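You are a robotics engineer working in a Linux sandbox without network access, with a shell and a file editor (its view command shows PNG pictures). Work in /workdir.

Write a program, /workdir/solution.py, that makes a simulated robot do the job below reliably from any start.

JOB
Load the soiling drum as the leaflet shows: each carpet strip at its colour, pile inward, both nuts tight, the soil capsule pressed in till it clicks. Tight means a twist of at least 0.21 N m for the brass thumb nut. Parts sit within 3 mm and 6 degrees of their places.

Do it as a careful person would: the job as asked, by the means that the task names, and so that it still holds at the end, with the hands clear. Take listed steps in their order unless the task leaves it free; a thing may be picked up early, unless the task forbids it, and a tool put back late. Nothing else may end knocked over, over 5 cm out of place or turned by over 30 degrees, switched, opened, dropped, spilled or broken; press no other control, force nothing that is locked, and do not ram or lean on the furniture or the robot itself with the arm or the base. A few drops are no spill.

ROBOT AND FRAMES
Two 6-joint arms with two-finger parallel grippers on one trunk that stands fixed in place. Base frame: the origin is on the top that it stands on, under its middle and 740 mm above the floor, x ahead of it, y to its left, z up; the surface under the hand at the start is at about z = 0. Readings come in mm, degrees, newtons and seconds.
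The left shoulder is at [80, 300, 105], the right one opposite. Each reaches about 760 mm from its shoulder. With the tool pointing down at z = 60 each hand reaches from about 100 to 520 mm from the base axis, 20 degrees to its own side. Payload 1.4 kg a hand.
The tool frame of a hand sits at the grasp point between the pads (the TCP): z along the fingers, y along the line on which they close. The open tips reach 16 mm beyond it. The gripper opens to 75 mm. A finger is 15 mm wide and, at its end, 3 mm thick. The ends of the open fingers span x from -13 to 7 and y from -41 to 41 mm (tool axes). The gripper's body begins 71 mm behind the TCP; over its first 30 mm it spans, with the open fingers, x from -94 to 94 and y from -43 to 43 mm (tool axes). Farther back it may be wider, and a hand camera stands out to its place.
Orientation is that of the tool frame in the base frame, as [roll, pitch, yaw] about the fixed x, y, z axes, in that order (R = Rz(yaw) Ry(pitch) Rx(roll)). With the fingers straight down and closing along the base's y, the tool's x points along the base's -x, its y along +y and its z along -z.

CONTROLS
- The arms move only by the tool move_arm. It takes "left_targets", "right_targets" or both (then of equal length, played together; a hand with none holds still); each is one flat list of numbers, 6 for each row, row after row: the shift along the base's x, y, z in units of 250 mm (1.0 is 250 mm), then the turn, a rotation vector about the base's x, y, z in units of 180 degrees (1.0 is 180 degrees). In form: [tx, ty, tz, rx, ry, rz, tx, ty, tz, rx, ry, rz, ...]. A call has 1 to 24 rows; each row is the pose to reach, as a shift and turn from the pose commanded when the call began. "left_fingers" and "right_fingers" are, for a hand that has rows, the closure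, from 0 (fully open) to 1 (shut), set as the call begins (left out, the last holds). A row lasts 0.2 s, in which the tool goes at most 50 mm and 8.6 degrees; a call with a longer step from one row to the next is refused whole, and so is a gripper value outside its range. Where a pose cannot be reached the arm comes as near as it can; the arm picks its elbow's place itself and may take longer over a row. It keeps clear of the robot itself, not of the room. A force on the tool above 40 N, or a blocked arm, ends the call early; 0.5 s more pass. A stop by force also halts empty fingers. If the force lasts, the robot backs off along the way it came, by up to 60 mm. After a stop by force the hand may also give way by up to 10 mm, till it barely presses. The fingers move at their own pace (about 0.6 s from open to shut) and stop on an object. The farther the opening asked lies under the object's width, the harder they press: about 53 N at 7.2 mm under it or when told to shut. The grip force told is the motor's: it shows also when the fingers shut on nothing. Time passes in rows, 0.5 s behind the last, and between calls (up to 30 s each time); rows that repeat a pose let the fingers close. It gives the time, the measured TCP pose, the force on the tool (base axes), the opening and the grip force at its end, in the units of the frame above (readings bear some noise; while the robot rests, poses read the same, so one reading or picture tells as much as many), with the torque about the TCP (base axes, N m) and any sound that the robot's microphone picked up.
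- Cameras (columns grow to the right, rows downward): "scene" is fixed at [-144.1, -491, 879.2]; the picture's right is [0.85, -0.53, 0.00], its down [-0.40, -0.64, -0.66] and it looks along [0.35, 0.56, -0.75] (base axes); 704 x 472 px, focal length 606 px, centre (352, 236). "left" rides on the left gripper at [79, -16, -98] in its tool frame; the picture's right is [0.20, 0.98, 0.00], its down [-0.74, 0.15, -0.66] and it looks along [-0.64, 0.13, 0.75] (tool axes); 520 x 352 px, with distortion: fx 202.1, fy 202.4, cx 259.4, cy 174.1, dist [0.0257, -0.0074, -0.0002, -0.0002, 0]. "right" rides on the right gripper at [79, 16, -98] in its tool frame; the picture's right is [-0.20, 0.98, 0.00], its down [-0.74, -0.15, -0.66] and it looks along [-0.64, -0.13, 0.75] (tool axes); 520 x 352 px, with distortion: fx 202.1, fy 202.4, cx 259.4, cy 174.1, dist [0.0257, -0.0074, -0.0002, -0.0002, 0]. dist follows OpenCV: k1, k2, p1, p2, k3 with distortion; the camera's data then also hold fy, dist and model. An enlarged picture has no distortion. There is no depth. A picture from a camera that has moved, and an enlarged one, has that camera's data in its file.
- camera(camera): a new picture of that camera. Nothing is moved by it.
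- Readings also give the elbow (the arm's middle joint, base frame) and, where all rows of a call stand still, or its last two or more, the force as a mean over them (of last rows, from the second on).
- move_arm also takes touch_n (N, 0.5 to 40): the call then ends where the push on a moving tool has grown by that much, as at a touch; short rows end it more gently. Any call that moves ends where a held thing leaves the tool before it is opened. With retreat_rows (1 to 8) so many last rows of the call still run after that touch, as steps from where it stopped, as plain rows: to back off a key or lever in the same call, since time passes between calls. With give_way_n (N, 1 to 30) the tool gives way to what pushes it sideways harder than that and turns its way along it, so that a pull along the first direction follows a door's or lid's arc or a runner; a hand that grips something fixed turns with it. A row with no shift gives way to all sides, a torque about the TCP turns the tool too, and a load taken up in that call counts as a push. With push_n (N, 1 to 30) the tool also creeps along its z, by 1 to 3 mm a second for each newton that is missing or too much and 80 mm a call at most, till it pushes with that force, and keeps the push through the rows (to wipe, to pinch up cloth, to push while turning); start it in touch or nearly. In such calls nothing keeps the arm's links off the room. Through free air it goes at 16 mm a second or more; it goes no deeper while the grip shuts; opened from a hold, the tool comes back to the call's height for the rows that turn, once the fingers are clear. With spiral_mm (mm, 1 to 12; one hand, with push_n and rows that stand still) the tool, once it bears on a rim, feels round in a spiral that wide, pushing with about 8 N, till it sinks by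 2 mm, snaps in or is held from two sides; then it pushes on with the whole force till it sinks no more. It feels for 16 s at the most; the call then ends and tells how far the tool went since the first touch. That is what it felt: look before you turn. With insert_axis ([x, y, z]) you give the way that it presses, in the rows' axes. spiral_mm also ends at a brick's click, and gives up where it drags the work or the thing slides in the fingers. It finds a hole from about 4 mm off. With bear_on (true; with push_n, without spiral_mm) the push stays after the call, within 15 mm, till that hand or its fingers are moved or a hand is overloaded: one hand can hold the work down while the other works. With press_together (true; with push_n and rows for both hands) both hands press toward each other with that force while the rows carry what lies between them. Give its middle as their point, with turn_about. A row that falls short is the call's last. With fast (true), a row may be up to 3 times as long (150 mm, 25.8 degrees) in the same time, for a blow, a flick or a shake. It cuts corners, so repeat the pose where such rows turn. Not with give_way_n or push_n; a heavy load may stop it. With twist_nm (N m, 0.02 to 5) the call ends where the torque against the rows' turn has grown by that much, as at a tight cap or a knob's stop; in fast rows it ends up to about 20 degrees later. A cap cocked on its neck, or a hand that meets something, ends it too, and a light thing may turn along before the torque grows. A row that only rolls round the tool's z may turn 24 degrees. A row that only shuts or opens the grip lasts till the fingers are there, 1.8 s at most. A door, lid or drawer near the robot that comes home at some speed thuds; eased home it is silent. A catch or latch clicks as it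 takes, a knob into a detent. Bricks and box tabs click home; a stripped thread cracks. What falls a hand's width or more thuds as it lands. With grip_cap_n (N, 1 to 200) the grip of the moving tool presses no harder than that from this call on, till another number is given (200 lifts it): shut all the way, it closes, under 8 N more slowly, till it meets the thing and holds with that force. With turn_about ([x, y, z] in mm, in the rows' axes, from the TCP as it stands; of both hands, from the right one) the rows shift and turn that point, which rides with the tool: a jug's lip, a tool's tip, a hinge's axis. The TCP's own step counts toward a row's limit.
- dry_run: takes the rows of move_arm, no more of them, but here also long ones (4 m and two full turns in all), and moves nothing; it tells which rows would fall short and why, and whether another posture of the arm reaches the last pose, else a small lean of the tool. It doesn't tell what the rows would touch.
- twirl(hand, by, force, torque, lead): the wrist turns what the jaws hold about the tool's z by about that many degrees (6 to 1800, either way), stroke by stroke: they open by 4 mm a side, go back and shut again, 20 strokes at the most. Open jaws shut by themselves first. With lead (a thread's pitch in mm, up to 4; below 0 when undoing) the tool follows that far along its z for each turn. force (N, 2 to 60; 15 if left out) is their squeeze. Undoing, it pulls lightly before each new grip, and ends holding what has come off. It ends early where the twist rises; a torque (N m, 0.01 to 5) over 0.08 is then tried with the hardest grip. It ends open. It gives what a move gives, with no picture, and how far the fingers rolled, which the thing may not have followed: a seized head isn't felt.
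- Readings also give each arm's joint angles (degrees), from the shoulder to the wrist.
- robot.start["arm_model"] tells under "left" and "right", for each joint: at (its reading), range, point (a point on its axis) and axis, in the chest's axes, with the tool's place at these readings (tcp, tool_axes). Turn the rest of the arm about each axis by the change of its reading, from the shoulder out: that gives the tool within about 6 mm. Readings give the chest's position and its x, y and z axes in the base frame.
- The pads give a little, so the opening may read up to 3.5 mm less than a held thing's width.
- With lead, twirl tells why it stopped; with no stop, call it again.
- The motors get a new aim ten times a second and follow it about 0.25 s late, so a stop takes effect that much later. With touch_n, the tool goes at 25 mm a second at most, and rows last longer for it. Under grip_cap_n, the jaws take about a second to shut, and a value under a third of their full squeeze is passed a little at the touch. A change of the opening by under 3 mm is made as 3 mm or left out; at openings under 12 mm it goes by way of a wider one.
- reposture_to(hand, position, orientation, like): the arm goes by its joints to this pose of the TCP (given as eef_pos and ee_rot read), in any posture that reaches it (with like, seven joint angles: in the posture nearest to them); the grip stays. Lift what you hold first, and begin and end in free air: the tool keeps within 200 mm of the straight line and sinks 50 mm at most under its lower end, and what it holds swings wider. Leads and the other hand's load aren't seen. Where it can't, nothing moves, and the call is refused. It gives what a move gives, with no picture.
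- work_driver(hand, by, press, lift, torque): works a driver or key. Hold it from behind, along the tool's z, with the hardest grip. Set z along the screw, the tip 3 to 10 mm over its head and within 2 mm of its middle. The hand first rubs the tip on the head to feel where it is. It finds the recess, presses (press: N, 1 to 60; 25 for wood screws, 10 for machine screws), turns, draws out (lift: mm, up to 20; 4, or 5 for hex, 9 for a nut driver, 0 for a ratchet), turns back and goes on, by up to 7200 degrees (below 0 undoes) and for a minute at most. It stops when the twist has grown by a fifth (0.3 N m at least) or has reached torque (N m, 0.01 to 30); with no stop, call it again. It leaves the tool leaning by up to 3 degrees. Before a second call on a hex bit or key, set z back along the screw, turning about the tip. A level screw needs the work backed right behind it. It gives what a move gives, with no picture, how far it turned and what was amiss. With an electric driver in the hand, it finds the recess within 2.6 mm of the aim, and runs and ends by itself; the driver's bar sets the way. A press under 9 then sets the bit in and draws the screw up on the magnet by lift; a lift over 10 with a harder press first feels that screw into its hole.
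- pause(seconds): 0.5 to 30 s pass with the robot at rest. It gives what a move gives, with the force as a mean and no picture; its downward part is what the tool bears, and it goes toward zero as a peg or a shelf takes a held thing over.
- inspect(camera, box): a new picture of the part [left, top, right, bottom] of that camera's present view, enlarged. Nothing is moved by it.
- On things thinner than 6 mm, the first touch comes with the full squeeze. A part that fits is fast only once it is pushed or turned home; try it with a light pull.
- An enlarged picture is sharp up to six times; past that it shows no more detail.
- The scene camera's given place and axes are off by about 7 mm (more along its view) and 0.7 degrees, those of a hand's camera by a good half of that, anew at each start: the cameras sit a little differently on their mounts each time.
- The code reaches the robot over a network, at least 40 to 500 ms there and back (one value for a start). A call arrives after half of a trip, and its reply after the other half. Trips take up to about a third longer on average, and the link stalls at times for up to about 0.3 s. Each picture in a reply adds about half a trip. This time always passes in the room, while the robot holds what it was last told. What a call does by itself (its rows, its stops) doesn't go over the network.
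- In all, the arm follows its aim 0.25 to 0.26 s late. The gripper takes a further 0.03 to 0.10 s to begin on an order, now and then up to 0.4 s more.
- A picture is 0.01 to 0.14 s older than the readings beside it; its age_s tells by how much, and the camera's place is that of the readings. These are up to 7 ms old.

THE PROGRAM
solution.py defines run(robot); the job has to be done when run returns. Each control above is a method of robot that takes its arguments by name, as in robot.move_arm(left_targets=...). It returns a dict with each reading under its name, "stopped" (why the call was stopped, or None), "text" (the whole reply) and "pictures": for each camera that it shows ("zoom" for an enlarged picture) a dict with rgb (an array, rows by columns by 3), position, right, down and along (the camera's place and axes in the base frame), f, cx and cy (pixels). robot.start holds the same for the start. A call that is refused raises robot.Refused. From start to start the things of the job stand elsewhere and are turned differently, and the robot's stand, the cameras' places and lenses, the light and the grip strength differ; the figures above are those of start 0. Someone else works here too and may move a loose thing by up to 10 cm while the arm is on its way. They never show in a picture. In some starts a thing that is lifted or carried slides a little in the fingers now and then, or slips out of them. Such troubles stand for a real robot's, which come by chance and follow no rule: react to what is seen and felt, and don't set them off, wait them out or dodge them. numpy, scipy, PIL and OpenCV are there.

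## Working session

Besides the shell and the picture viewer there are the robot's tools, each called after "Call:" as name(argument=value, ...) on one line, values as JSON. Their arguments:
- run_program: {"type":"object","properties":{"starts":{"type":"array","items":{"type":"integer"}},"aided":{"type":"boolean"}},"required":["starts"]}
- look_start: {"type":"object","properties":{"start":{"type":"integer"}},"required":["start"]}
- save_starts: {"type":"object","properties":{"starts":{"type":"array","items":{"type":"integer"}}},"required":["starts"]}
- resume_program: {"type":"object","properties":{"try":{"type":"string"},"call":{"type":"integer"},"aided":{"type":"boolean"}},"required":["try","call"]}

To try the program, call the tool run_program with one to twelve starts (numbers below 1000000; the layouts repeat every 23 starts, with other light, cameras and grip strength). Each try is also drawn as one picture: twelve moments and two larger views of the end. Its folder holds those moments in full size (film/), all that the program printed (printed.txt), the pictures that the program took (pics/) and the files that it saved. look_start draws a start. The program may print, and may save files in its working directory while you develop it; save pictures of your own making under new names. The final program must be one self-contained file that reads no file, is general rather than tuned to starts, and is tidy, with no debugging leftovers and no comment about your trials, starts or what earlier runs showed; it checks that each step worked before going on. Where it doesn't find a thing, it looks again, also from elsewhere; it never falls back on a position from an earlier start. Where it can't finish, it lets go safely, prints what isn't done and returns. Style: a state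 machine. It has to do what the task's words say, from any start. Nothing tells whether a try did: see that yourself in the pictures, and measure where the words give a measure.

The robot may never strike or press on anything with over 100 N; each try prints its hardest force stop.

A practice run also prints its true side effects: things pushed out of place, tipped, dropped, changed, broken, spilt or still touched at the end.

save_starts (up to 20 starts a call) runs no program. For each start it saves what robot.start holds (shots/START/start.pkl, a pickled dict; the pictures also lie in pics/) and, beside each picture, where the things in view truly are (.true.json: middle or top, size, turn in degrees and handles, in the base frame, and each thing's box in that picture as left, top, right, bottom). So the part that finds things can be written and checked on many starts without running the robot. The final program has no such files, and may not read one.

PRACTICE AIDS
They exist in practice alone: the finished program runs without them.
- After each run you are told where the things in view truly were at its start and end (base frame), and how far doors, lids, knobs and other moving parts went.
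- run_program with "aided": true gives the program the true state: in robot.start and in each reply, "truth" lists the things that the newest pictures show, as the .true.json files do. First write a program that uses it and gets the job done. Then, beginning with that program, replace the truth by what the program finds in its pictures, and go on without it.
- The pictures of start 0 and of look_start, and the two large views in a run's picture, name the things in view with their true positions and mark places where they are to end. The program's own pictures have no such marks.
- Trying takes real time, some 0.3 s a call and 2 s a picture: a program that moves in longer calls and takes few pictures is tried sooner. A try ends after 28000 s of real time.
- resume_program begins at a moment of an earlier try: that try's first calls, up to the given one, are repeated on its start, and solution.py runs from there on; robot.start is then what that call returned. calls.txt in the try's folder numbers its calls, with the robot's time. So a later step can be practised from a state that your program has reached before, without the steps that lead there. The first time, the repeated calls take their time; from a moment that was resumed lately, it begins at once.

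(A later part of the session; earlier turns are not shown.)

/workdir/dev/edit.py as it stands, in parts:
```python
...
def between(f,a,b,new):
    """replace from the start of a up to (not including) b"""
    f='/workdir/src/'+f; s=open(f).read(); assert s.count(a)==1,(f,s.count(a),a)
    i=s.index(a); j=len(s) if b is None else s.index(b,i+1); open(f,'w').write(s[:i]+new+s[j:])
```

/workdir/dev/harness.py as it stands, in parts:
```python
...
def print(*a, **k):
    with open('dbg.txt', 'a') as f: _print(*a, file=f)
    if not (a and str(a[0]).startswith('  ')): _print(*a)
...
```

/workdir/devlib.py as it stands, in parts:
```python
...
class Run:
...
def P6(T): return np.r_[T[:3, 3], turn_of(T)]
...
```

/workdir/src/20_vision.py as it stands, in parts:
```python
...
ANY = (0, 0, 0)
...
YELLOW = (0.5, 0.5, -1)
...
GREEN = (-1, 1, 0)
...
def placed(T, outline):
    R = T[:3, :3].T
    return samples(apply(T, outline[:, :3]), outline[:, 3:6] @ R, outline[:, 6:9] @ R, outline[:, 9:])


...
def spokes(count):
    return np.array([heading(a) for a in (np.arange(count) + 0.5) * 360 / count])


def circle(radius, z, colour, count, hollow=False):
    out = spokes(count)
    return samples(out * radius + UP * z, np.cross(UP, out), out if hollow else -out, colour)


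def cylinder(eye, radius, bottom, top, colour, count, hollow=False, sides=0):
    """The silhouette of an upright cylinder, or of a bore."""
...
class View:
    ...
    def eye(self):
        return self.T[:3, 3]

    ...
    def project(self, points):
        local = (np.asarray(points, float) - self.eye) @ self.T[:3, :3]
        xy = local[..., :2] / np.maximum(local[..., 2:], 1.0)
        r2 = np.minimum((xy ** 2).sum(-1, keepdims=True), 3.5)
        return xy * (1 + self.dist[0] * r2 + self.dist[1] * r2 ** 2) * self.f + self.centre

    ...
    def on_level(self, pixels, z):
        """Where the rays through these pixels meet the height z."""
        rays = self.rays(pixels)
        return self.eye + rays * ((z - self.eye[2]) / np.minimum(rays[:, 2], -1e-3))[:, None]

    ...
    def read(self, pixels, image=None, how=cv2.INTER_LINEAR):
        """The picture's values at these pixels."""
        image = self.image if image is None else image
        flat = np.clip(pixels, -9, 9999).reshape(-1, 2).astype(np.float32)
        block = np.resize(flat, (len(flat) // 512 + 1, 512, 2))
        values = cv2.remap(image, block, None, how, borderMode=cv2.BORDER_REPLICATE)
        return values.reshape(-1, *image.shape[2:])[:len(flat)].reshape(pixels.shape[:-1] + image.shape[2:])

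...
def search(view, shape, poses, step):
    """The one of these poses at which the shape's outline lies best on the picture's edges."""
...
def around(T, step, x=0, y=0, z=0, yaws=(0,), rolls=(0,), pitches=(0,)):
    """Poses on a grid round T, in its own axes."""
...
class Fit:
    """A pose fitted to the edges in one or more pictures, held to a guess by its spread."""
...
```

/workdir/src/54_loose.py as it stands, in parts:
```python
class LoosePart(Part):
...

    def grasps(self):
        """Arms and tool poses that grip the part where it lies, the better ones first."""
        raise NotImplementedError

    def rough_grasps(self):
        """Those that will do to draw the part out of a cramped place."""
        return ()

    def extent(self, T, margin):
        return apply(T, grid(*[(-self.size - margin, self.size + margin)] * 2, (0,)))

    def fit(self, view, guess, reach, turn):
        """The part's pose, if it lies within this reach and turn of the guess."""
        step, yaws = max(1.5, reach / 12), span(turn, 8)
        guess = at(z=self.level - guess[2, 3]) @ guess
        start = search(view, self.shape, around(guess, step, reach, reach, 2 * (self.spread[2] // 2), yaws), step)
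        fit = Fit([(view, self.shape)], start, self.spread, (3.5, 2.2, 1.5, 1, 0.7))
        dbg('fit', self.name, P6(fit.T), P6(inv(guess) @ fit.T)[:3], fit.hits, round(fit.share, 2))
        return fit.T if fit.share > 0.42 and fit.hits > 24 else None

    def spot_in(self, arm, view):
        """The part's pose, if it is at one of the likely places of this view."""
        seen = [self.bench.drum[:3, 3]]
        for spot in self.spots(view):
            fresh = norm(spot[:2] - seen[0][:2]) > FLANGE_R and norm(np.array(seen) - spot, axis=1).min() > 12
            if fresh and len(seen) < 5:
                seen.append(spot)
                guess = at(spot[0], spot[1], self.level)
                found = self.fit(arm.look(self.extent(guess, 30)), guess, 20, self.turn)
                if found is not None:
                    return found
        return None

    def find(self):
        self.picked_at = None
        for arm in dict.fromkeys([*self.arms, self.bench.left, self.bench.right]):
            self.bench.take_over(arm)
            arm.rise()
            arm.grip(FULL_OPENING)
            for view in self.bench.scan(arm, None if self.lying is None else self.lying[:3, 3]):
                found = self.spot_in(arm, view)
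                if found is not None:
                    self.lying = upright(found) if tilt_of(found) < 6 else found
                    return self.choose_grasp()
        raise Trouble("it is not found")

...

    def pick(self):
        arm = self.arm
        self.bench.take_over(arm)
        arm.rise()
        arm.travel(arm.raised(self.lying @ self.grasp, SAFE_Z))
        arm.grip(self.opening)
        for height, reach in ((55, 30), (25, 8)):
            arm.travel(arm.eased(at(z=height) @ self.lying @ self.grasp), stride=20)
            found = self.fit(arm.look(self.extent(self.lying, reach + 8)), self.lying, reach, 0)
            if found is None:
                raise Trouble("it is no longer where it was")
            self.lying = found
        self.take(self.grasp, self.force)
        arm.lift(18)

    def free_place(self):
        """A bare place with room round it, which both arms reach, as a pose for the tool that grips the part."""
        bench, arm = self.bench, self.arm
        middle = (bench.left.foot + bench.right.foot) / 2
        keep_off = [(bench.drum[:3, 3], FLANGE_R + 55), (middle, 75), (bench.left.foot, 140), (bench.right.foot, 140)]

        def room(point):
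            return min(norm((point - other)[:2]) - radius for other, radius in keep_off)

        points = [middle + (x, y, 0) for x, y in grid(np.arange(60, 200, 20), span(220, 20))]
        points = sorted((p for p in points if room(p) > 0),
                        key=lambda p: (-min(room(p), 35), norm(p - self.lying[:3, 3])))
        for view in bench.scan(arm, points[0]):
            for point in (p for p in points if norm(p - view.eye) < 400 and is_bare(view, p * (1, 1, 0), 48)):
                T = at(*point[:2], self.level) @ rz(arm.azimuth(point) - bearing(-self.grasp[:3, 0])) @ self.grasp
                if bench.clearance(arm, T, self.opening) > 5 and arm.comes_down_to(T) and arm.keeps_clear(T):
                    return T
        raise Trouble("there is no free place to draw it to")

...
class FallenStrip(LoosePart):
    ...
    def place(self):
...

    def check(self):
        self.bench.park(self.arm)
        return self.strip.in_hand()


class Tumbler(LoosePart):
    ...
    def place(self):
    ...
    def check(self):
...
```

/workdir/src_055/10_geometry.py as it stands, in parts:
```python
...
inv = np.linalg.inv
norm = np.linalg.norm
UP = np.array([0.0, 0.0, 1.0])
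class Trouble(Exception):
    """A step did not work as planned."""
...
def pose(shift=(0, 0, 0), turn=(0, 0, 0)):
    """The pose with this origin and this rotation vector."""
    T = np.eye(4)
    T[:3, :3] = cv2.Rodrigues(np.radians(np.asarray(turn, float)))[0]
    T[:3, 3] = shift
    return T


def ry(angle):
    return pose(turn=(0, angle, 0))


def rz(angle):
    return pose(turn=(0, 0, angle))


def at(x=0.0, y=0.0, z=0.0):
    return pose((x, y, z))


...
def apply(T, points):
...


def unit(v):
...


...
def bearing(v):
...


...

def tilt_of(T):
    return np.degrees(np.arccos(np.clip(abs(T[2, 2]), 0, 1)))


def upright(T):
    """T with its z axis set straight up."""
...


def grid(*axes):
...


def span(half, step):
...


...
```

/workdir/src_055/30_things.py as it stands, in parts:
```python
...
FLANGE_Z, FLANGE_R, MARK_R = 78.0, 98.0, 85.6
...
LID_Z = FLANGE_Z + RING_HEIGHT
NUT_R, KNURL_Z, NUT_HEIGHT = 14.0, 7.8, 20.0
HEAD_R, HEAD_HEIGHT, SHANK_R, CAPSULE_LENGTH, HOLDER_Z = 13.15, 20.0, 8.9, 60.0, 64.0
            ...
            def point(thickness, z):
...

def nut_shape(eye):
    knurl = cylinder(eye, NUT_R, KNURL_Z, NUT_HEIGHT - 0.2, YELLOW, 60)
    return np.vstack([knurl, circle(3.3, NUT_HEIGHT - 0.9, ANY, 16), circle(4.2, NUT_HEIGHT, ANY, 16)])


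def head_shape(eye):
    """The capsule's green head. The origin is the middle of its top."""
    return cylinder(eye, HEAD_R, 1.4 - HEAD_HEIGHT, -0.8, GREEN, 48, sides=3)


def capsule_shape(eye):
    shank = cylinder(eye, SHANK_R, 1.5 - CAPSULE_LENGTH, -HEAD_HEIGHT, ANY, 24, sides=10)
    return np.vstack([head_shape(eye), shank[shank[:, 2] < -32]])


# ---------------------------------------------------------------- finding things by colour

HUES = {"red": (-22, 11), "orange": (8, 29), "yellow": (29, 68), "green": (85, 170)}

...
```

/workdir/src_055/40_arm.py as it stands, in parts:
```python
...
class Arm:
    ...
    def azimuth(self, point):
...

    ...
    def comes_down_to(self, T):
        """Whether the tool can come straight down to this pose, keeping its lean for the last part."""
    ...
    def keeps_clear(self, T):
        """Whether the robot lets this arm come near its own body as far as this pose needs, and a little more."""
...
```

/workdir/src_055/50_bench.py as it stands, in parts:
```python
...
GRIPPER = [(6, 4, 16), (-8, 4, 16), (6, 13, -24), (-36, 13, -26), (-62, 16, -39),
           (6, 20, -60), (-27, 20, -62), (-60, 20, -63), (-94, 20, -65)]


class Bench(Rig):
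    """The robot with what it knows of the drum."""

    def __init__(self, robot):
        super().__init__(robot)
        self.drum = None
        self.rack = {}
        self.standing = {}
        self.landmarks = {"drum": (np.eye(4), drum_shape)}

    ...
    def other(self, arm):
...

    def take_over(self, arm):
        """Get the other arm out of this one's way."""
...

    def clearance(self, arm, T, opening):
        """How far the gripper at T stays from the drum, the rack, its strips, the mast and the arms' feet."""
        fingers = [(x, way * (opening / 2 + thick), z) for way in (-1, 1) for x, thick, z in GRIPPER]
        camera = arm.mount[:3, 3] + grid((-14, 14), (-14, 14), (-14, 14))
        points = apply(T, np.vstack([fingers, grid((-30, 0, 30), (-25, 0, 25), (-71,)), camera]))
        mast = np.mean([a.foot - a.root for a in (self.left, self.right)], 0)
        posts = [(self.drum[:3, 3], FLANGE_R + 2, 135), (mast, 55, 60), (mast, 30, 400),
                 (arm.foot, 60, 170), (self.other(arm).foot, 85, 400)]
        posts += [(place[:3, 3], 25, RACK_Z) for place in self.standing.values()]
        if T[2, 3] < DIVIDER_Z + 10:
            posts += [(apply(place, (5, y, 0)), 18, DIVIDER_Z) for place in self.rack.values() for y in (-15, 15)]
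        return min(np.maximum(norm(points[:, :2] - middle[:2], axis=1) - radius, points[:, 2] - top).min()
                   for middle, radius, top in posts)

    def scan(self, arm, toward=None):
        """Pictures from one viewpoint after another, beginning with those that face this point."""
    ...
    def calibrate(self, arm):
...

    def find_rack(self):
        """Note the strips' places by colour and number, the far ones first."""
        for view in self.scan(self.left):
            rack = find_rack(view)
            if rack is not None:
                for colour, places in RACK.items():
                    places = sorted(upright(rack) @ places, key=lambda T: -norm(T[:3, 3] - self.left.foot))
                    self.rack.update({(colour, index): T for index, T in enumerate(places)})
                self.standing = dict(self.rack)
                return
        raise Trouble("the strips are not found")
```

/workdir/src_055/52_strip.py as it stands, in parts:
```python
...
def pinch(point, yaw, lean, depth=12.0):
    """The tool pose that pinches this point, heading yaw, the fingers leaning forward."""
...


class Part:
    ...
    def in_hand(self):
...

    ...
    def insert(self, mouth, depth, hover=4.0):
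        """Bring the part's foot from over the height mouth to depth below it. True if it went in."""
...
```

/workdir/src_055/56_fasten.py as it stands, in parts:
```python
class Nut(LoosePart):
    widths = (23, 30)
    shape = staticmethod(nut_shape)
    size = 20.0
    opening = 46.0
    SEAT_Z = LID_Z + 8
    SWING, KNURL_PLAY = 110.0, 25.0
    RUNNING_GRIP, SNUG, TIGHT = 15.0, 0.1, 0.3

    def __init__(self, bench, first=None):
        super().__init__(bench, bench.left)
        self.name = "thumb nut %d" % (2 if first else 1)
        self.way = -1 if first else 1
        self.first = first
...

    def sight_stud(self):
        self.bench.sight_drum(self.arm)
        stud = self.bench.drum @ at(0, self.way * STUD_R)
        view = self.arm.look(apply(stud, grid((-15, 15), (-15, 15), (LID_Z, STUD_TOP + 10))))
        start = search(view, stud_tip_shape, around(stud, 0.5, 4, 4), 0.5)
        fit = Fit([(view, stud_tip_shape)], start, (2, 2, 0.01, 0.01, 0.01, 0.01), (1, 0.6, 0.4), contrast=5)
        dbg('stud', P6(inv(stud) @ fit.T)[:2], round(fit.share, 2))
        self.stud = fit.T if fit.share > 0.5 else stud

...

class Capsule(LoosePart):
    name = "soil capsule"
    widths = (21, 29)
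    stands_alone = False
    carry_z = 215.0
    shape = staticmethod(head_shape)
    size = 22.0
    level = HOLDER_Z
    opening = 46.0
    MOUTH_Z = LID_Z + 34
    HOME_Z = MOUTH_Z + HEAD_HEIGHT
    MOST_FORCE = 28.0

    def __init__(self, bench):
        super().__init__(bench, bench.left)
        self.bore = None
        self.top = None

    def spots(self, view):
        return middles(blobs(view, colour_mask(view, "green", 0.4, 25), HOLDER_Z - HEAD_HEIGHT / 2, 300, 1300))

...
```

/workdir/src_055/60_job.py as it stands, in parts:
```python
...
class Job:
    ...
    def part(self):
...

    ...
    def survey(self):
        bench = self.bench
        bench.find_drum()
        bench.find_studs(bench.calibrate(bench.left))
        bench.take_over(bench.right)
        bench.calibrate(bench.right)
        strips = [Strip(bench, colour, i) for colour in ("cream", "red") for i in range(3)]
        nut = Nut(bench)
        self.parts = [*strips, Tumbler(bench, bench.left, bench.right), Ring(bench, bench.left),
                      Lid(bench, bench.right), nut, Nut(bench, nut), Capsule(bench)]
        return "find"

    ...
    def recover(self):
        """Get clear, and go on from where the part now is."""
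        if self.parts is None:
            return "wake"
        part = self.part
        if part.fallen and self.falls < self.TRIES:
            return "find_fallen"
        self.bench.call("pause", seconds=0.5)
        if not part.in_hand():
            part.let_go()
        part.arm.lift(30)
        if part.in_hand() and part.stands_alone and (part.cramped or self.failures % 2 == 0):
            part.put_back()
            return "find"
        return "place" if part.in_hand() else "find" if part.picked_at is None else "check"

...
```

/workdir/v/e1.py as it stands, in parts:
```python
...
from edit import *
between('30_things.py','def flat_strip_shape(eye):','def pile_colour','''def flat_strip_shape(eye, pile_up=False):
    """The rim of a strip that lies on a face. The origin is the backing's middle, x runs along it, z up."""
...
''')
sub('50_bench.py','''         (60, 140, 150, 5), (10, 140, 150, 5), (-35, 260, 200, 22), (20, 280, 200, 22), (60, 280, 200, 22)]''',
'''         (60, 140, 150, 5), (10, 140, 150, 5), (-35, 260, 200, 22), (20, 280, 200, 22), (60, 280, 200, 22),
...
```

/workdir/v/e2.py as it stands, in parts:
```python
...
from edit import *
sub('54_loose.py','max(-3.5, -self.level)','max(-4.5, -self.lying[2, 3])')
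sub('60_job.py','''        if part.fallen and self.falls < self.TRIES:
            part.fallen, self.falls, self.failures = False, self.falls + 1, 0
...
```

View /workdir/v/a.png

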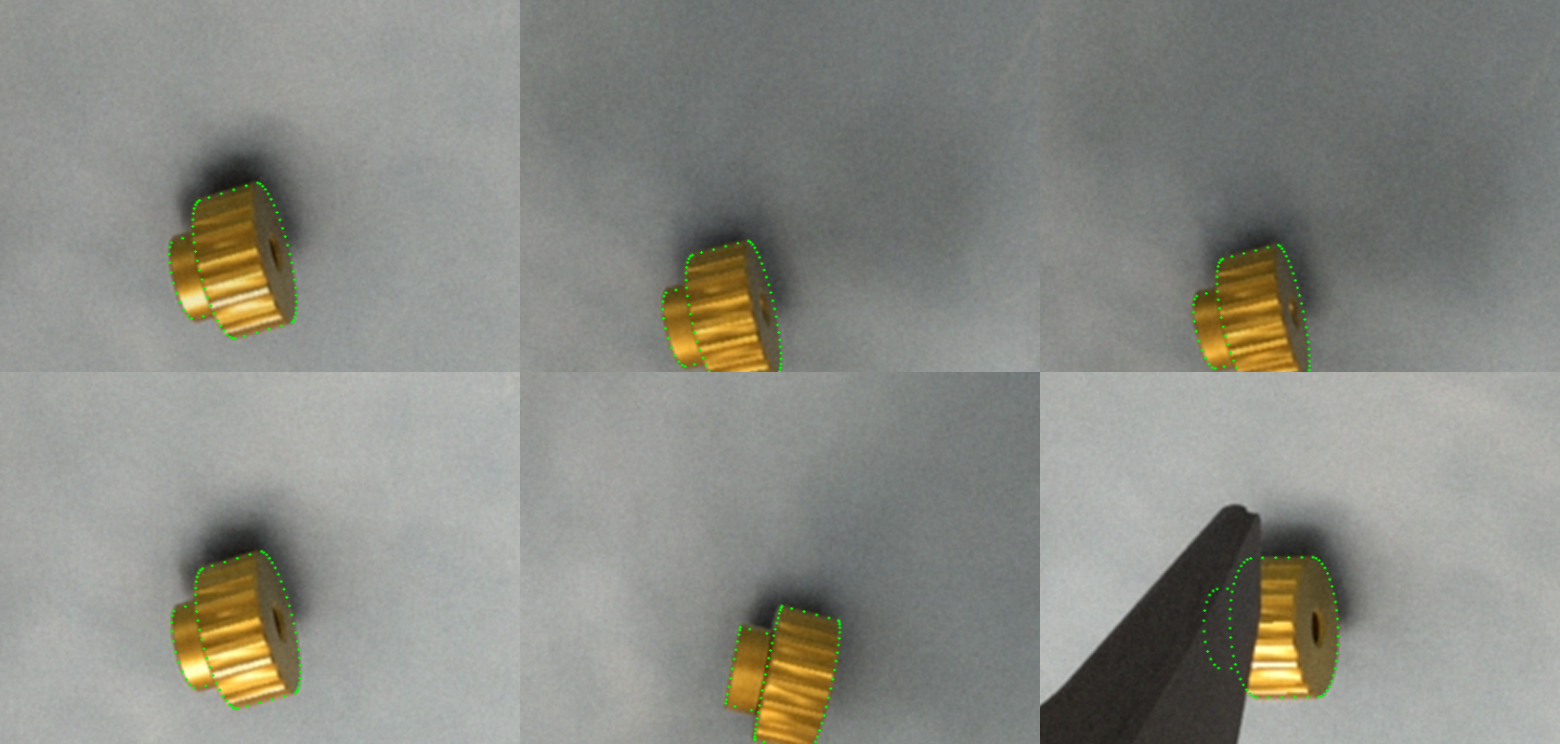

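```bash
cd /workdir; python3 - <<'E'
import sys; sys.path.insert(0,'dev'); from edit import *
# shapes
sub('30_things.py','NUT_R, KNURL_Z, NUT_HEIGHT = 14.0, 7.8, 20.0','NUT_R, HUB_R, KNURL_Z, NUT_HEIGHT = 14.0, 8.2, 7.8, 20.0')
sub('30_things.py','''def head_shape(eye):''','''def stepped_shape(eye, head, foot, colour):
    """A wide cylinder on a narrow one, from any side. Each is given by its radius, bottom and top."""
    narrow = cylinder(eye, *foot, ANY, 32, sides=int((foot[2] - foot[1]) / 3))
    rays = narrow[:, :3] - eye
    shares = np.array([(z - eye[2]) / rays[:, 2:] for z in np.linspace(head[1] + 0.1, head[2], 7)])
    hidden = ((norm((eye + rays * shares)[..., :2], axis=-1) < head[0]) & (shares[..., 0] < 1)).any(0)
    return np.vstack([cylinder(eye, *head, colour, 48, sides=4), narrow[~hidden]])


def head_shape(eye):''')
sub('30_things.py','''

# ---------------------------------------------------------------- finding things by colour''','''

def mast_shape(eye):
    """The near rims of the round foot of the robot's mast."""
    near = spokes(72) @ unit(eye * (1, 1, 0))
    return np.vstack([circle(50, 0, ANY, 72)[near > 0.2], circle(50, 45, ANY, 72)[near > -0.3]])


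# ---------------------------------------------------------------- finding things by colour''')
# bench
sub('50_bench.py','''        self.drum = None
        self.rack''','''        self.drum = None
        self.mast = None
        self.rack''')
sub('50_bench.py','''        fingers = [(x, way * (opening / 2 + thick), z) for way in (-1, 1) for x, thick, z in GRIPPER]''',
'''        fingers = [(x, way * (opening / 2 + thick), z) for way in span(1, 0.25) for x, thick, z in GRIPPER]''')
between('50_bench.py','''        mast = np.mean([a.foot''','''        posts += [(place[:3, 3], 25''','''        posts = [(self.drum[:3, 3], FLANGE_R + 2, 135), (arm.foot, 60, 170), (self.other(arm).foot, 85, 400)]
        posts += [(self.mast, radius, top) for radius, top in MAST]
''')
sub('50_bench.py','''           (6, 20, -60), (-27, 20, -62), (-60, 20, -63), (-94, 20, -65)]
''','''           (6, 20, -60), (-27, 20, -62), (-60, 20, -63), (-94, 20, -65)]

# Steps of the robot's mast: radius, top.
MAST = [(54, 59), (40, 80), (36, 110), (24, 400)]
''')
sub('50_bench.py','''    def find_rack(self):''','''    def find_mast(self):
        """The readings tell only roughly where the mast stands, which is not enough to grip beside it."""
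        guess = pose(np.mean([arm.foot - arm.root for arm in (self.left, self.right)], 0))
        self.take_over(self.left)
        for view in self.scan(self.left, guess[:3, 3]):
            start = search(view, mast_shape, around(guess, 2, 30, 16, 4), 2)
            fit = Fit([(view, mast_shape)], start, (10, 10, 2, 0.3, 0.3, 0.1), (4, 2.5, 1.5), contrast=4)
            dbg('mast', P6(guess)[:2], P6(fit.T), fit.hits, round(fit.share, 2))
            if fit.share > 0.55 and fit.hits > 30:
                guess = fit.T
                break
        self.mast = guess[:3, 3]

    def find_rack(self):''')
sub('60_job.py','''        bench.calibrate(bench.right)
''','''        bench.calibrate(bench.right)
        bench.find_mast()
''')
sub('60_job.py','''        if part.in_hand() and part.stands_alone and (part.cramped or self.failures % 2 == 0):''',
'''        if part.in_hand() and (part.cramped or part.stands_alone and self.failures % 2 == 0):''')
# loose part
between('54_loose.py','''    def fit(self, view, guess, reach, turn):
        """The part's pose, if it lies''','''    def spot_in''','''    def match(self, view, guess, reach, turn):
        step, yaws = max(1.5, reach / 12), span(turn, 8)
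        guess = at(z=self.level - guess[2, 3]) @ guess
        start = search(view, self.shape, around(guess, step, reach, reach, 2 * (self.spread[2] // 2), yaws), step)
        return Fit([(view, self.shape)], start, self.spread, (3.5, 2.2, 1.5, 1, 0.7))

    def fit(self, view, guess, reach, turn):
        """The part's pose, if it lies within this reach and turn of the guess."""
        fit = self.match(view, guess, reach, turn)
        dbg('fit', self.name, P6(fit.T), P6(inv(guess) @ fit.T)[:3], fit.hits, round(fit.share, 2))
        return fit.T if fit.share > 0.42 and fit.hits > 24 else None

''')
sub('54_loose.py','''upright(found) if tilt_of(found) < 6 else found''','''upright(found) if tip_of(found) < 6 else found''')
sub('10_geometry.py','''def tilt_of(T):
    return np.degrees(np.arccos(np.clip(abs(T[2, 2]), 0, 1)))
''','''def tip_of(T):
    """How far T's z axis is from pointing up."""
    return np.degrees(np.arccos(np.clip(T[2, 2], -1, 1)))


def tilt_of(T):
    """How far T's z axis is from pointing up or down."""
    return min(tip_of(T), 180 - tip_of(T))
''')
sub('54_loose.py','''    def free_place(self):''','''    def set_downs(self, point):
        """Tool poses that set the gripped part down at this point."""
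        yield at(*point[:2], self.level) @ rz(self.arm.azimuth(point) - bearing(-self.grasp[:3, 0])) @ self.grasp

    def free_place(self):''')
sub('54_loose.py','''        middle = (bench.left.foot + bench.right.foot) / 2
        keep_off = [(bench.drum[:3, 3], FLANGE_R + 55), (middle, 75), (bench.left.foot, 140), (bench.right.foot, 140)]
''','''        middle = (bench.left.foot + bench.right.foot) / 2
        keep_off = [(bench.drum[:3, 3], FLANGE_R + 55), (middle, 75), (bench.left.foot, 140), (bench.right.foot, 140)]
''')
between('54_loose.py','''                T = at(*point[:2], self.level) @ rz(arm.azimuth''','''        raise Trouble("there is no free''','''                for T in self.set_downs(point):
                    if bench.clearance(arm, T, self.opening) > 5 and arm.comes_down_to(T) and arm.keeps_clear(T):
                        return T
''')
# round parts
between('56_fasten.py','class Nut(LoosePart):','''    SEAT_Z = LID_Z + 8''','''class RoundPart(LoosePart):
    """A part with a wide head on a narrow foot. If it has toppled, it is stood up again at a free place."""

    head = foot = (0.0, 0.0, 0.0)
    colour = ANY
    tips = ()
    leans = (0, 0)
    unsteady = (0, 0)
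    turn = 180
    opening = 46.0

    def middle(self, T):
        """The middle of the head of the part at T."""
        return apply(T, UP * (self.head[1] + self.head[2]) / 2)

    def lowest(self, T):
        rims = [spokes(36) * radius + UP * z for radius, *ends in (self.head, self.foot) for z in ends]
        return apply(T, np.vstack(rims))[:, 2].min()

    def extent(self, T, margin):
        return super().extent(pose(self.middle(T)), margin)

    def match_toppled(self, view, guess, reach, tip, yaw):
        """The fit of the part tipped over toward yaw, its head on the line of sight to that of the guess."""
        rest = pose(-self.middle(ry(tip)) * (1, 1, 0) - UP * self.lowest(ry(tip))) @ ry(tip)

        def shape(eye):
            return placed(rest, stepped_shape(apply(inv(rest), eye), self.head, self.foot, self.colour))

        x, y, _ = view.on_level(view.project(self.middle(guess)), self.middle(rest)[2])[0]
        start = search(view, shape, around(at(x, y) @ rz(yaw), 2, reach, reach), 2)
        fit = Fit([(view, shape)], start, (5, 5, 1.2, 0.5, 1, 10), (3.5, 2.2, 1.5, 1, 0.7))
        fit.T = fit.T @ rest
        return fit

    def match(self, view, guess, reach, turn):
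        """At first sight each way of resting is tried. A toppled one has to fit well."""
        if tip_of(guess) > 30:
            tip = min(self.tips, key=lambda tip: abs(tip - tip_of(guess)))
            return self.match_toppled(view, guess, reach, tip, bearing(guess[:3, 1]) - 90)
        standing = super().match(view, guess, reach, 0)
        ways = [(tip, yaw) for tip in self.tips for yaw in range(0, 2 * turn, 15 if tip < 180 else 360)]
        fits = [self.match_toppled(view, guess, 12, tip, yaw) for tip, yaw in ways]
        dbg('ways', round(standing.share, 2), {t: round(max([f.share for f, w in zip(fits, ways) if w[0] == t] or [0]), 2) for t in self.tips})
        return max([standing, *(fit for fit in fits if fit.share > 0.6)], key=lambda fit: fit.share)

    def best_lean(self, grasp):
        """The hand's lean that brings the part nearest to upright with this grasp, and the tip that is left."""
        needed = np.degrees(np.arctan2(-grasp[2, 0], -grasp[2, 2]))
        lean = np.clip(needed, *self.leans)
        return lean, abs(needed - lean)

    def rough_grasps(self):
        """Across the head. Those that let the part be set down most nearly upright come first."""
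        middle = np.maximum(self.middle(self.lying), (-np.inf, -np.inf, 12.5))
        yaws = bearing(self.lying[:3, 1]) + (np.arange(0, 360, 15) if tilt_of(self.lying) < 30 else span(90, 90)[::2])
        grasps = [pinch(middle, yaw, lean, 9) for lean, yaw in grid((0, 12, 24, 38, -12, -24, -36), yaws)]
        for T in sorted(grasps, key=lambda T: round(self.best_lean(inv(self.lying) @ T)[1])):
            for arm in (self.bench.right, self.bench.left):
                yield arm, T

    def set_downs(self, point):
        """As nearly upright as can be. What would fall back is laid across the arm's line for a better grasp."""
        lean, tip = self.best_lean(self.grasp)
        if self.unsteady[0] < tip < self.unsteady[1]:
            lean = np.degrees(np.arcsin(-(self.lying @ self.grasp)[2, 0]))
        for roll in (0, 45, -45, 90, -90) if tip < 20 else (90, -90, 70, -70):
            T = pinch(point, self.arm.azimuth(point) + roll, lean, 9)
            yield at(z=-self.lowest(T @ inv(self.grasp))) @ T


class Nut(RoundPart):
    widths = (23, 30)
    shape = staticmethod(nut_shape)
    size = 20.0
    head, foot, colour = (NUT_R, KNURL_Z, NUT_HEIGHT - 0.2), (HUB_R, 0.2, KNURL_Z), YELLOW
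    tips = (54, 90, 180)
    leans = (-36, 38)
''')
between('56_fasten.py','''    def grasps(self):
        middle = apply(self.lying, UP * (KNURL_Z''','''    def sight_stud''','''    def grasps(self):
        arm, middle = self.bench.left, self.middle(self.lying)
        if tip_of(self.lying) < 30:
            for lean, roll in grid((8, 0, 16, 24, 32, 40), (0, 30, -30, 60, -60, 90, -90)):
                yield arm, pinch(middle, arm.azimuth(middle) + roll, lean, 8)

''')
sub('56_fasten.py','class Capsule(LoosePart):','class Capsule(RoundPart):')
sub('56_fasten.py','''    level = HOLDER_Z
    opening = 46.0
''','''    level = HOLDER_Z
    head, foot, colour = (HEAD_R, 0.8 - HEAD_HEIGHT, -0.6), (SHANK_R, -CAPSULE_LENGTH, -HEAD_HEIGHT), GREEN
    tips = (84, 90, 180)
    leans = (-48, 56)
    unsteady = (3, 80)
''')
between('56_fasten.py','''    def grasps(self):
        middle = apply(self.lying, -UP * HEAD''','''    def pick''','''    def grasps(self):
        arm, middle = self.bench.left, self.middle(self.lying)
        if tip_of(self.lying) < 30:
            for lean, roll in grid((14, 22, 30), (0, 30, -30, 60, -60)):
                yield arm, pinch(middle, arm.azimuth(middle) + roll, lean, 10)

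    def draw_out(self):
        super().draw_out()
        self.level = CAPSULE_LENGTH

''')
sub('56_fasten.py','''    def check(self):
        arm = self.arm
        self.bore =''','''    def check(self):
        arm = self.arm = self.bench.left
        self.bench.take_over(arm)
        self.bore =''')
E
cat > v/round1.py <<'E'
from devlib import *
import re,time
class B: pass
def mk(cls):
    p=cls.__new__(cls); p.name=cls.__name__; return p
rows=[]
out=[]
dbg=lambda *a: out.append(a)
import devlib; devlib.dbg=dbg
for d in sorted(glob.glob('runs/05[67]_*')):
    r=Run(d[5:]); txt=open(d+'/dbg.txt').read().split('\n')
    st=''
    for l in txt:
        m=re.search(r'== (\w+) ',l)
        if m: st=m[1]
        m=re.search(r'\[(\d+) \d+s\] fit (thumb|soil)',l)
        if m and st=='find':
            n=int(m[1]); f=fits(r,n)[-1]; p=mk(Nut if m[2]=='thumb' else Capsule)
            t=time.time(); out.clear()
            fit=p.match(r.view(n),f[3],20,180)
            print(d[5:],n,m[2],round(f[6],2),out[0][1],{k:float(v) for k,v in out[0][2].items()},round(tip_of(fit.T)),round(time.time()-t,1))
E
python3 -c "exec(open('v/round1.py').read())" > v/round1.txt; grep -v start198 v/round1.txt | cut -c5- | paste - - | head -50; grep start198 v/round1.txt | head -24
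```

```text
start186 317 thumb 0.83 0.83 {54: 0.65, 90: 0.56, 180: 0.28} 0 1.5	start186 428 thumb 0.93 0.93 {54: 0.62, 90: 0.5, 180: 0.3} 0 1.5
start186 558 soil 0.96 0.96 {84: 0.25, 90: 0.25, 180: 0.12} 0 1.7	start187 346 thumb 0.86 0.86 {54: 0.62, 90: 0.75, 180: 0.34} 0 1.5
start187 469 thumb 0.83 0.83 {54: 0.64, 90: 0.52, 180: 0.32} 0 1.5	start187 614 soil 0.93 0.93 {84: 0.23, 90: 0.3, 180: 0.18} 0 1.6
start188 320 thumb 0.91 0.91 {54: 0.64, 90: 0.75, 180: 0.28} 0 1.4	start188 426 thumb 0.87 0.87 {54: 0.56, 90: 0.54, 180: 0.32} 0 1.4
start188 553 soil 0.98 0.98 {84: 0.27, 90: 0.28, 180: 0.15} 0 1.5	start189 324 thumb 0.82 0.82 {54: 0.63, 90: 0.59, 180: 0.36} 0 1.5
start189 361 thumb 0.93 0.93 {54: 0.61, 90: 0.68, 180: 0.4} 0 1.4	start189 473 thumb 0.96 0.96 {54: 0.51, 90: 0.56, 180: 0.29} 0 1.4
start189 602 soil 0.98 0.98 {84: 0.25, 90: 0.26, 180: 0.18} 0 1.5	start190 321 thumb 0.88 0.88 {54: 0.71, 90: 0.58, 180: 0.25} 0 1.4
start190 435 thumb 0.84 0.84 {54: 0.61, 90: 0.46, 180: 0.42} 0 1.4	start190 560 soil 0.96 0.96 {84: 0.26, 90: 0.33, 180: 0.11} 0 1.5
start191 317 thumb 0.92 0.92 {54: 0.64, 90: 0.52, 180: 0.3} 0 1.4	start191 427 thumb 0.92 0.92 {54: 0.64, 90: 0.81, 180: 0.28} 0 1.5
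start191 553 soil 0.98 0.98 {84: 0.24, 90: 0.25, 180: 0.15} 0 1.5	start192 350 thumb 0.8 0.8 {54: 0.64, 90: 0.62, 180: 0.34} 0 1.4
start192 456 thumb 0.76 0.76 {54: 0.66, 90: 0.55, 180: 0.36} 0 1.5	start192 579 soil 0.98 0.98 {84: 0.25, 90: 0.27, 180: 0.07} 0 1.6
start193 322 thumb 0.96 0.96 {54: 0.64, 90: 0.5, 180: 0.17} 0 1.4	start193 437 thumb 0.92 0.92 {54: 0.61, 90: 0.67, 180: 0.28} 0 1.4
start193 463 thumb 0.88 0.88 {54: 0.66, 90: 0.75, 180: 0.32} 0 1.4	start193 594 soil 0.94 0.94 {84: 0.25, 90: 0.27, 180: 0.16} 0 1.5
start194 328 thumb 0.15 0.22 {54: 0.14, 90: 0.12, 180: 0.2} 0 1.4	start194 331 thumb 0.33 0.68 {54: 0.66, 90: 0.66, 180: 0.42} 0 1.4
start194 334 thumb 0.25 0.25 {54: 0.27, 90: 0.25, 180: 0.2} 0 1.4	start194 345 thumb 0.79 0.79 {54: 0.63, 90: 0.58, 180: 0.23} 0 1.5
start194 462 thumb 0.75 0.75 {54: 0.57, 90: 0.57, 180: 0.38} 0 1.5	start194 597 soil 0.96 0.96 {84: 0.25, 90: 0.27, 180: 0.15} 0 1.7
start195 335 thumb 0.85 0.85 {54: 0.58, 90: 0.5, 180: 0.24} 0 1.6	start195 448 thumb 0.93 0.93 {54: 0.68, 90: 0.59, 180: 0.24} 0 1.5
start195 577 soil 0.98 0.98 {84: 0.24, 90: 0.29, 180: 0.11} 0 1.6	start196 332 thumb 0.92 0.92 {54: 0.61, 90: 0.48, 180: 0.3} 0 1.4
start196 440 thumb 0.93 0.93 {54: 0.71, 90: 0.64, 180: 0.24} 0 1.4	start196 567 soil 0.94 0.94 {84: 0.29, 90: 0.28, 180: 0.14} 0 1.6
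start197 314 thumb 0.92 0.92 {54: 0.64, 90: 0.59, 180: 0.36} 0 1.4	start197 429 thumb 0.95 0.95 {54: 0.59, 90: 0.54, 180: 0.39} 0 1.6
start197 556 soil 0.96 0.96 {84: 0.25, 90: 0.31, 180: 0.12} 0 1.7	start199 349 thumb 0.83 0.83 {54: 0.64, 90: 0.78, 180: 0.33} 0 1.5
start199 458 thumb 0.76 0.76 {54: 0.57, 90: 0.54, 180: 0.2} 0 1.5	start199 587 soil 0.94 0.94 {84: 0.25, 90: 0.26, 180: 0.08} 0 1.6
start200 429 thumb 0.91 0.91 {54: 0.62, 90: 0.73, 180: 0.34} 0 1.6	start200 532 thumb 0.86 0.86 {54: 0.7, 90: 0.61, 180: 0.32} 0 1.4
start200 663 soil 0.98 0.98 {84: 0.25, 90: 0.27, 180: 0.11} 0 1.5	start201 343 thumb 0.9 0.9 {54: 0.62, 90: 0.55, 180: 0.28} 0 1.4
start201 456 thumb 0.8 0.8 {54: 0.61, 90: 0.62, 180: 0.2} 0 1.4	start201 585 soil 0.98 0.98 {84: 0.26, 90: 0.26, 180: 0.11} 0 1.5
start202 350 thumb 0.85 0.85 {54: 0.62, 90: 0.45, 180: 0.3} 0 1.4	start202 472 thumb 0.84 0.84 {54: 0.62, 90: 0.66, 180: 0.32} 0 1.3
start202 606 soil 0.96 0.96 {84: 0.22, 90: 0.26, 180: 0.12} 0 1.4	start203 329 thumb 0.95 0.95 {54: 0.62, 90: 0.65, 180: 0.21} 0 1.3
start203 444 thumb 0.78 0.78 {54: 0.59, 90: 0.51, 180: 0.28} 0 1.4	start203 575 soil 0.93 0.93 {84: 0.29, 90: 0.28, 180: 0.18} 0 1.5
start204 352 thumb 0.83 0.83 {54: 0.55, 90: 0.55, 180: 0.26} 0 1.4	start204 462 thumb 0.77 0.77 {54: 0.57, 90: 0.64, 180: 0.32} 0 1.5
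start204 588 soil 0.96 0.96 {84: 0.24, 90: 0.27, 180: 0.14} 0 1.7	start205 351 thumb 0.85 0.85 {54: 0.58, 90: 0.47, 180: 0.35} 0 1.5
start205 455 thumb 0.85 0.85 {54: 0.64, 90: 0.66, 180: 0.3} 0 1.6	start205 576 soil 0.96 0.96 {84: 0.25, 90: 0.3, 180: 0.14} 0 1.7
start206 392 thumb 0.92 0.92 {54: 0.66, 90: 0.55, 180: 0.37} 0 1.5	start206 497 thumb 0.92 0.92 {54: 0.58, 90: 0.57, 180: 0.29} 0 1.5
start206 621 soil 0.94 0.94 {84: 0.28, 90: 0.27, 180: 0.18} 0 1.6	start207 332 thumb 0.91 0.91 {54: 0.54, 90: 0.57, 180: 0.27} 0 1.6
start207 436 thumb 0.86 0.86 {54: 0.61, 90: 0.59, 180: 0.36} 0 1.6	start207 562 soil 0.94 0.94 {84: 0.26, 90: 0.3, 180: 0.18} 0 1.7
start208 320 thumb 0.89 0.89 {54: 0.66, 90: 0.56, 180: 0.33} 0 1.6	start208 431 thumb 0.93 0.93 {54: 0.64, 90: 0.46, 180: 0.15} 0 1.7
start208 557 soil 0.96 0.96 {84: 0.25, 90: 0.3, 180: 0.14} 0 1.7	start209 326 thumb 0.96 0.96 {54: 0.62, 90: 0.52, 180: 0.14} 0 1.6
start209 436 thumb 0.83 0.83 {54: 0.6, 90: 0.56, 180: 0.28} 0 1.5	start209 561 soil 0.98 0.98 {84: 0.28, 90: 0.25, 180: 0.17} 0 1.6
057_start198 546 thumb 0.82 0.82 {54: 0.63, 90: 0.77, 180: 0.3} 0 1.7
057_start198 589 thumb 0.42 0.42 {54: 0.5, 90: 0.86, 180: 0.38} 89 1.5
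057_start198 601 thumb 0.37 0.37 {54: 0.48, 90: 0.88, 180: 0.38} 89 1.5
057_start198 602 thumb 0.65 0.65 {54: 0.58, 90: 0.57, 180: 0.37} 0 1.4
057_start198 702 thumb 0.45 0.45 {54: 0.61, 90: 0.86, 180: 0.41} 90 1.5
057_start198 714 thumb 0.43 0.43 {54: 0.46, 90: 0.89, 180: 0.32} 89 1.5
057_start198 726 thumb 0.38 0.38 {54: 0.46, 90: 0.88, 180: 0.39} 90 1.6
057_start198 727 thumb 0.21 0.21 {54: 0.29, 90: 0.36, 180: 0.16} 0 1.4
057_start198 728 thumb 0.2 0.2 {54: 0.3, 90: 0.38, 180: 0.18} 0 1.3
057_start198 731 thumb 0.24 0.24 {54: 0.23, 90: 0.24, 180: 0.14} 0 1.6
057_start198 734 thumb 0.34 0.34 {54: 0.38, 90: 0.52, 180: 0.3} 0 1.7
057_start198 735 thumb 0.13 0.1 {54: 0.2, 90: 0.19, 180: 0.13} 0 1.6
057_start198 736 thumb 0.12 0.12 {54: 0.15, 90: 0.32, 180: 0.12} 0 1.4
057_start198 737 thumb 0.09 0.1 {54: 0.17, 90: 0.11, 180: 0.05} 0 1.4
057_start198 740 thumb 0.41 0.41 {54: 0.65, 90: 0.85, 180: 0.3} 90 1.4
057_start198 741 thumb 0.09 0.17 {54: 0.33, 90: 0.18, 180: 0.1} 0 1.5
057_start198 742 thumb 0.07 0.05 {54: 0.12, 90: 0.13, 180: 0.03} 0 1.5
057_start198 745 thumb 0.15 0.15 {54: 0.25, 90: 0.27, 180: 0.21} 0 1.5
057_start198 746 thumb 0.37 0.37 {54: 0.26, 90: 0.29, 180: 0.28} 0 1.6
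057_start198 747 thumb 0.1 0.13 {54: 0.26, 90: 0.2, 180: 0.21} 0 1.4
057_start198 748 thumb 0.08 0.09 {54: 0.21, 90: 0.24, 180: 0.07} 0 1.4
057_start198 751 thumb 0.17 0.27 {54: 0.23, 90: 0.26, 180: 0.16} 0 1.4
057_start198 756 thumb 0.11 0.11 {54: 0.32, 90: 0.28, 180: 0.25} 0 1.5
057_start198 757 thumb 0.29 0.29 {54: 0.34, 90: 0.32, 180: 0.26} 0 1.4
```

```bash
cd /workdir; python3 - <<'E'
import sys; sys.path.insert(0,'dev'); from edit import *
between('30_things.py','def nut_shape(eye):','def head_shape(eye):','''def nut_shape(eye):
    """The knurl, and the hole in the end that is turned to the eye. The origin is the middle of the hub's end."""
    hole = np.vstack([circle(3.3, -0.9, ANY, 16), circle(4.2, 0, ANY, 16)])
    holes = [placed(end, hole) for end in (at(z=NUT_HEIGHT), ry(180)) if unit(apply(inv(end), eye))[2] > 0.2]
    return np.vstack([cylinder(eye, NUT_R, KNURL_Z, NUT_HEIGHT - 0.2, YELLOW, 60, sides=3), *holes])


def foot_shape(eye, head, foot):
    """What shows of a narrow cylinder under a wide one. Each is given by its radius, bottom and top."""
    outline = cylinder(eye, *foot, ANY, 32, sides=int((foot[2] - foot[1]) / 3))
    rays = outline[:, :3] - eye
    shares = np.array([(z - eye[2]) / rays[:, 2:] for z in np.linspace(head[1] + 0.1, head[2], 7)])
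    return outline[~((norm((eye + rays * shares)[..., :2], axis=-1) < head[0]) & (shares[..., 0] < 1)).any(0)]


''')
sub('56_fasten.py','''            return placed(rest, stepped_shape(apply(inv(rest), eye), self.head, self.foot, self.colour))
''','''            eye = apply(inv(rest), eye)
            return placed(rest, np.vstack([self.shape(eye), foot_shape(eye, self.head, self.foot)]))
''')
sub('56_fasten.py','''    colour = ANY
''','')
sub('56_fasten.py','''    head, foot, colour = (NUT_R, KNURL_Z, NUT_HEIGHT - 0.2), (HUB_R, 0.2, KNURL_Z), YELLOW''','''    head, foot = (NUT_R, KNURL_Z, NUT_HEIGHT), (HUB_R, 0.0, KNURL_Z)''')
sub('56_fasten.py','''    head, foot, colour = (HEAD_R, 0.8 - HEAD_HEIGHT, -0.6), (SHANK_R, -CAPSULE_LENGTH, -HEAD_HEIGHT), GREEN''','''    head, foot = (HEAD_R, -HEAD_HEIGHT, 0.0), (SHANK_R, -CAPSULE_LENGTH, -HEAD_HEIGHT)''')
E
sed -i "s/m=re.search(r'\\\\\[(\\\\d+) \\\\d+s\\\\\] fit (thumb|soil)',l)/m=re.search(r'\\\\[(\\\\d+) \\\\d+s\\\\] fit (thumb)',l)/" v/round1.py; python3 -c "exec(open('v/round1.py').read())" > v/round1.txt; grep -v start198 v/round1.txt | grep thumb| cut -c10- | paste - - | head -50; grep start198 v/round1.txt | head -8
```

```text
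186 317 thumb 0.83 0.86 {54: 0.48, 90: 0.41, 180: 0.3} 0 1.4	186 428 thumb 0.93 0.94 {54: 0.46, 90: 0.43, 180: 0.3} 0 1.4
187 346 thumb 0.86 0.86 {54: 0.48, 90: 0.56, 180: 0.27} 0 1.4	187 469 thumb 0.83 0.84 {54: 0.49, 90: 0.4, 180: 0.31} 0 1.4
188 320 thumb 0.91 0.91 {54: 0.5, 90: 0.61, 180: 0.26} 0 1.4	188 426 thumb 0.87 0.89 {54: 0.46, 90: 0.4, 180: 0.24} 0 1.4
189 324 thumb 0.82 0.83 {54: 0.46, 90: 0.52, 180: 0.23} 0 1.5	189 361 thumb 0.93 0.91 {54: 0.44, 90: 0.52, 180: 0.3} 0 1.4
189 473 thumb 0.96 0.95 {54: 0.45, 90: 0.45, 180: 0.28} 0 1.4	190 321 thumb 0.88 0.92 {54: 0.52, 90: 0.43, 180: 0.28} 0 1.5
190 435 thumb 0.84 0.86 {54: 0.49, 90: 0.41, 180: 0.31} 0 1.5	191 317 thumb 0.92 0.93 {54: 0.42, 90: 0.39, 180: 0.31} 0 1.5
191 427 thumb 0.92 0.92 {54: 0.5, 90: 0.55, 180: 0.27} 0 1.5	192 350 thumb 0.8 0.8 {54: 0.52, 90: 0.45, 180: 0.28} 0 1.5
192 456 thumb 0.76 0.73 {54: 0.44, 90: 0.38, 180: 0.31} 0 1.5	193 322 thumb 0.96 0.94 {54: 0.46, 90: 0.37, 180: 0.32} 0 1.6
193 437 thumb 0.92 0.89 {54: 0.47, 90: 0.49, 180: 0.19} 0 1.6	193 463 thumb 0.88 0.9 {54: 0.52, 90: 0.54, 180: 0.33} 0 1.7
194 328 thumb 0.15 0.22 {54: 0.18, 90: 0.17, 180: 0.25} 0 1.7	194 331 thumb 0.33 0.72 {54: 0.52, 90: 0.41, 180: 0.34} 0 1.7
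194 334 thumb 0.25 0.24 {54: 0.29, 90: 0.28, 180: 0.24} 0 1.6	194 345 thumb 0.79 0.82 {54: 0.47, 90: 0.43, 180: 0.36} 0 1.7
194 462 thumb 0.75 0.74 {54: 0.4, 90: 0.42, 180: 0.34} 0 1.7	195 335 thumb 0.85 0.85 {54: 0.42, 90: 0.4, 180: 0.24} 0 1.7
195 448 thumb 0.93 0.94 {54: 0.49, 90: 0.44, 180: 0.16} 0 1.7	196 332 thumb 0.92 0.89 {54: 0.39, 90: 0.41, 180: 0.28} 0 1.7
196 440 thumb 0.93 0.94 {54: 0.52, 90: 0.45, 180: 0.19} 0 1.7	197 314 thumb 0.92 0.93 {54: 0.51, 90: 0.49, 180: 0.33} 0 1.7
197 429 thumb 0.95 0.94 {54: 0.47, 90: 0.41, 180: 0.28} 0 1.7	199 349 thumb 0.83 0.87 {54: 0.5, 90: 0.57, 180: 0.2} 0 1.7
199 458 thumb 0.76 0.8 {54: 0.44, 90: 0.41, 180: 0.38} 0 1.8	200 429 thumb 0.91 0.91 {54: 0.51, 90: 0.48, 180: 0.28} 0 1.8
200 532 thumb 0.86 0.88 {54: 0.41, 90: 0.42, 180: 0.25} 0 1.7	201 343 thumb 0.9 0.91 {54: 0.51, 90: 0.41, 180: 0.22} 0 1.8
201 456 thumb 0.8 0.84 {54: 0.48, 90: 0.43, 180: 0.31} 0 1.7	202 350 thumb 0.85 0.88 {54: 0.45, 90: 0.41, 180: 0.33} 0 1.8
202 472 thumb 0.84 0.85 {54: 0.48, 90: 0.5, 180: 0.27} 0 1.7	203 329 thumb 0.95 0.94 {54: 0.53, 90: 0.53, 180: 0.31} 0 1.7
203 444 thumb 0.78 0.77 {54: 0.52, 90: 0.41, 180: 0.28} 0 1.7	204 352 thumb 0.83 0.82 {54: 0.44, 90: 0.35, 180: 0.12} 0 1.8
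204 462 thumb 0.77 0.78 {54: 0.44, 90: 0.44, 180: 0.28} 0 1.8	205 351 thumb 0.85 0.87 {54: 0.39, 90: 0.36, 180: 0.3} 0 1.8
205 455 thumb 0.85 0.88 {54: 0.49, 90: 0.54, 180: 0.29} 0 1.7	206 392 thumb 0.92 0.94 {54: 0.51, 90: 0.51, 180: 0.33} 0 1.6
206 497 thumb 0.92 0.92 {54: 0.42, 90: 0.41, 180: 0.24} 0 1.6	207 332 thumb 0.91 0.92 {54: 0.43, 90: 0.44, 180: 0.21} 0 1.7
207 436 thumb 0.86 0.85 {54: 0.44, 90: 0.43, 180: 0.34} 0 1.6	208 320 thumb 0.89 0.91 {54: 0.41, 90: 0.44, 180: 0.31} 0 1.6
208 431 thumb 0.93 0.92 {54: 0.46, 90: 0.41, 180: 0.28} 0 1.8	209 326 thumb 0.96 0.96 {54: 0.49, 90: 0.39, 180: 0.32} 0 1.7
209 436 thumb 0.83 0.84 {54: 0.42, 90: 0.43, 180: 0.31} 0 1.7	
057_start198 546 thumb 0.82 0.8 {54: 0.51, 90: 0.57, 180: 0.28} 0 1.7
057_start198 589 thumb 0.42 0.39 {54: 0.44, 90: 0.78, 180: 0.4} 90 1.6
057_start198 601 thumb 0.37 0.34 {54: 0.44, 90: 0.72, 180: 0.4} 90 1.6
057_start198 602 thumb 0.65 0.64 {54: 0.48, 90: 0.41, 180: 0.35} 0 1.6
057_start198 702 thumb 0.45 0.36 {54: 0.55, 90: 0.78, 180: 0.43} 91 1.6
057_start198 714 thumb 0.43 0.41 {54: 0.44, 90: 0.79, 180: 0.39} 90 1.6
057_start198 726 thumb 0.38 0.37 {54: 0.46, 90: 0.78, 180: 0.4} 90 1.6
057_start198 727 thumb 0.21 0.2 {54: 0.27, 90: 0.34, 180: 0.15} 0 1.6
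```

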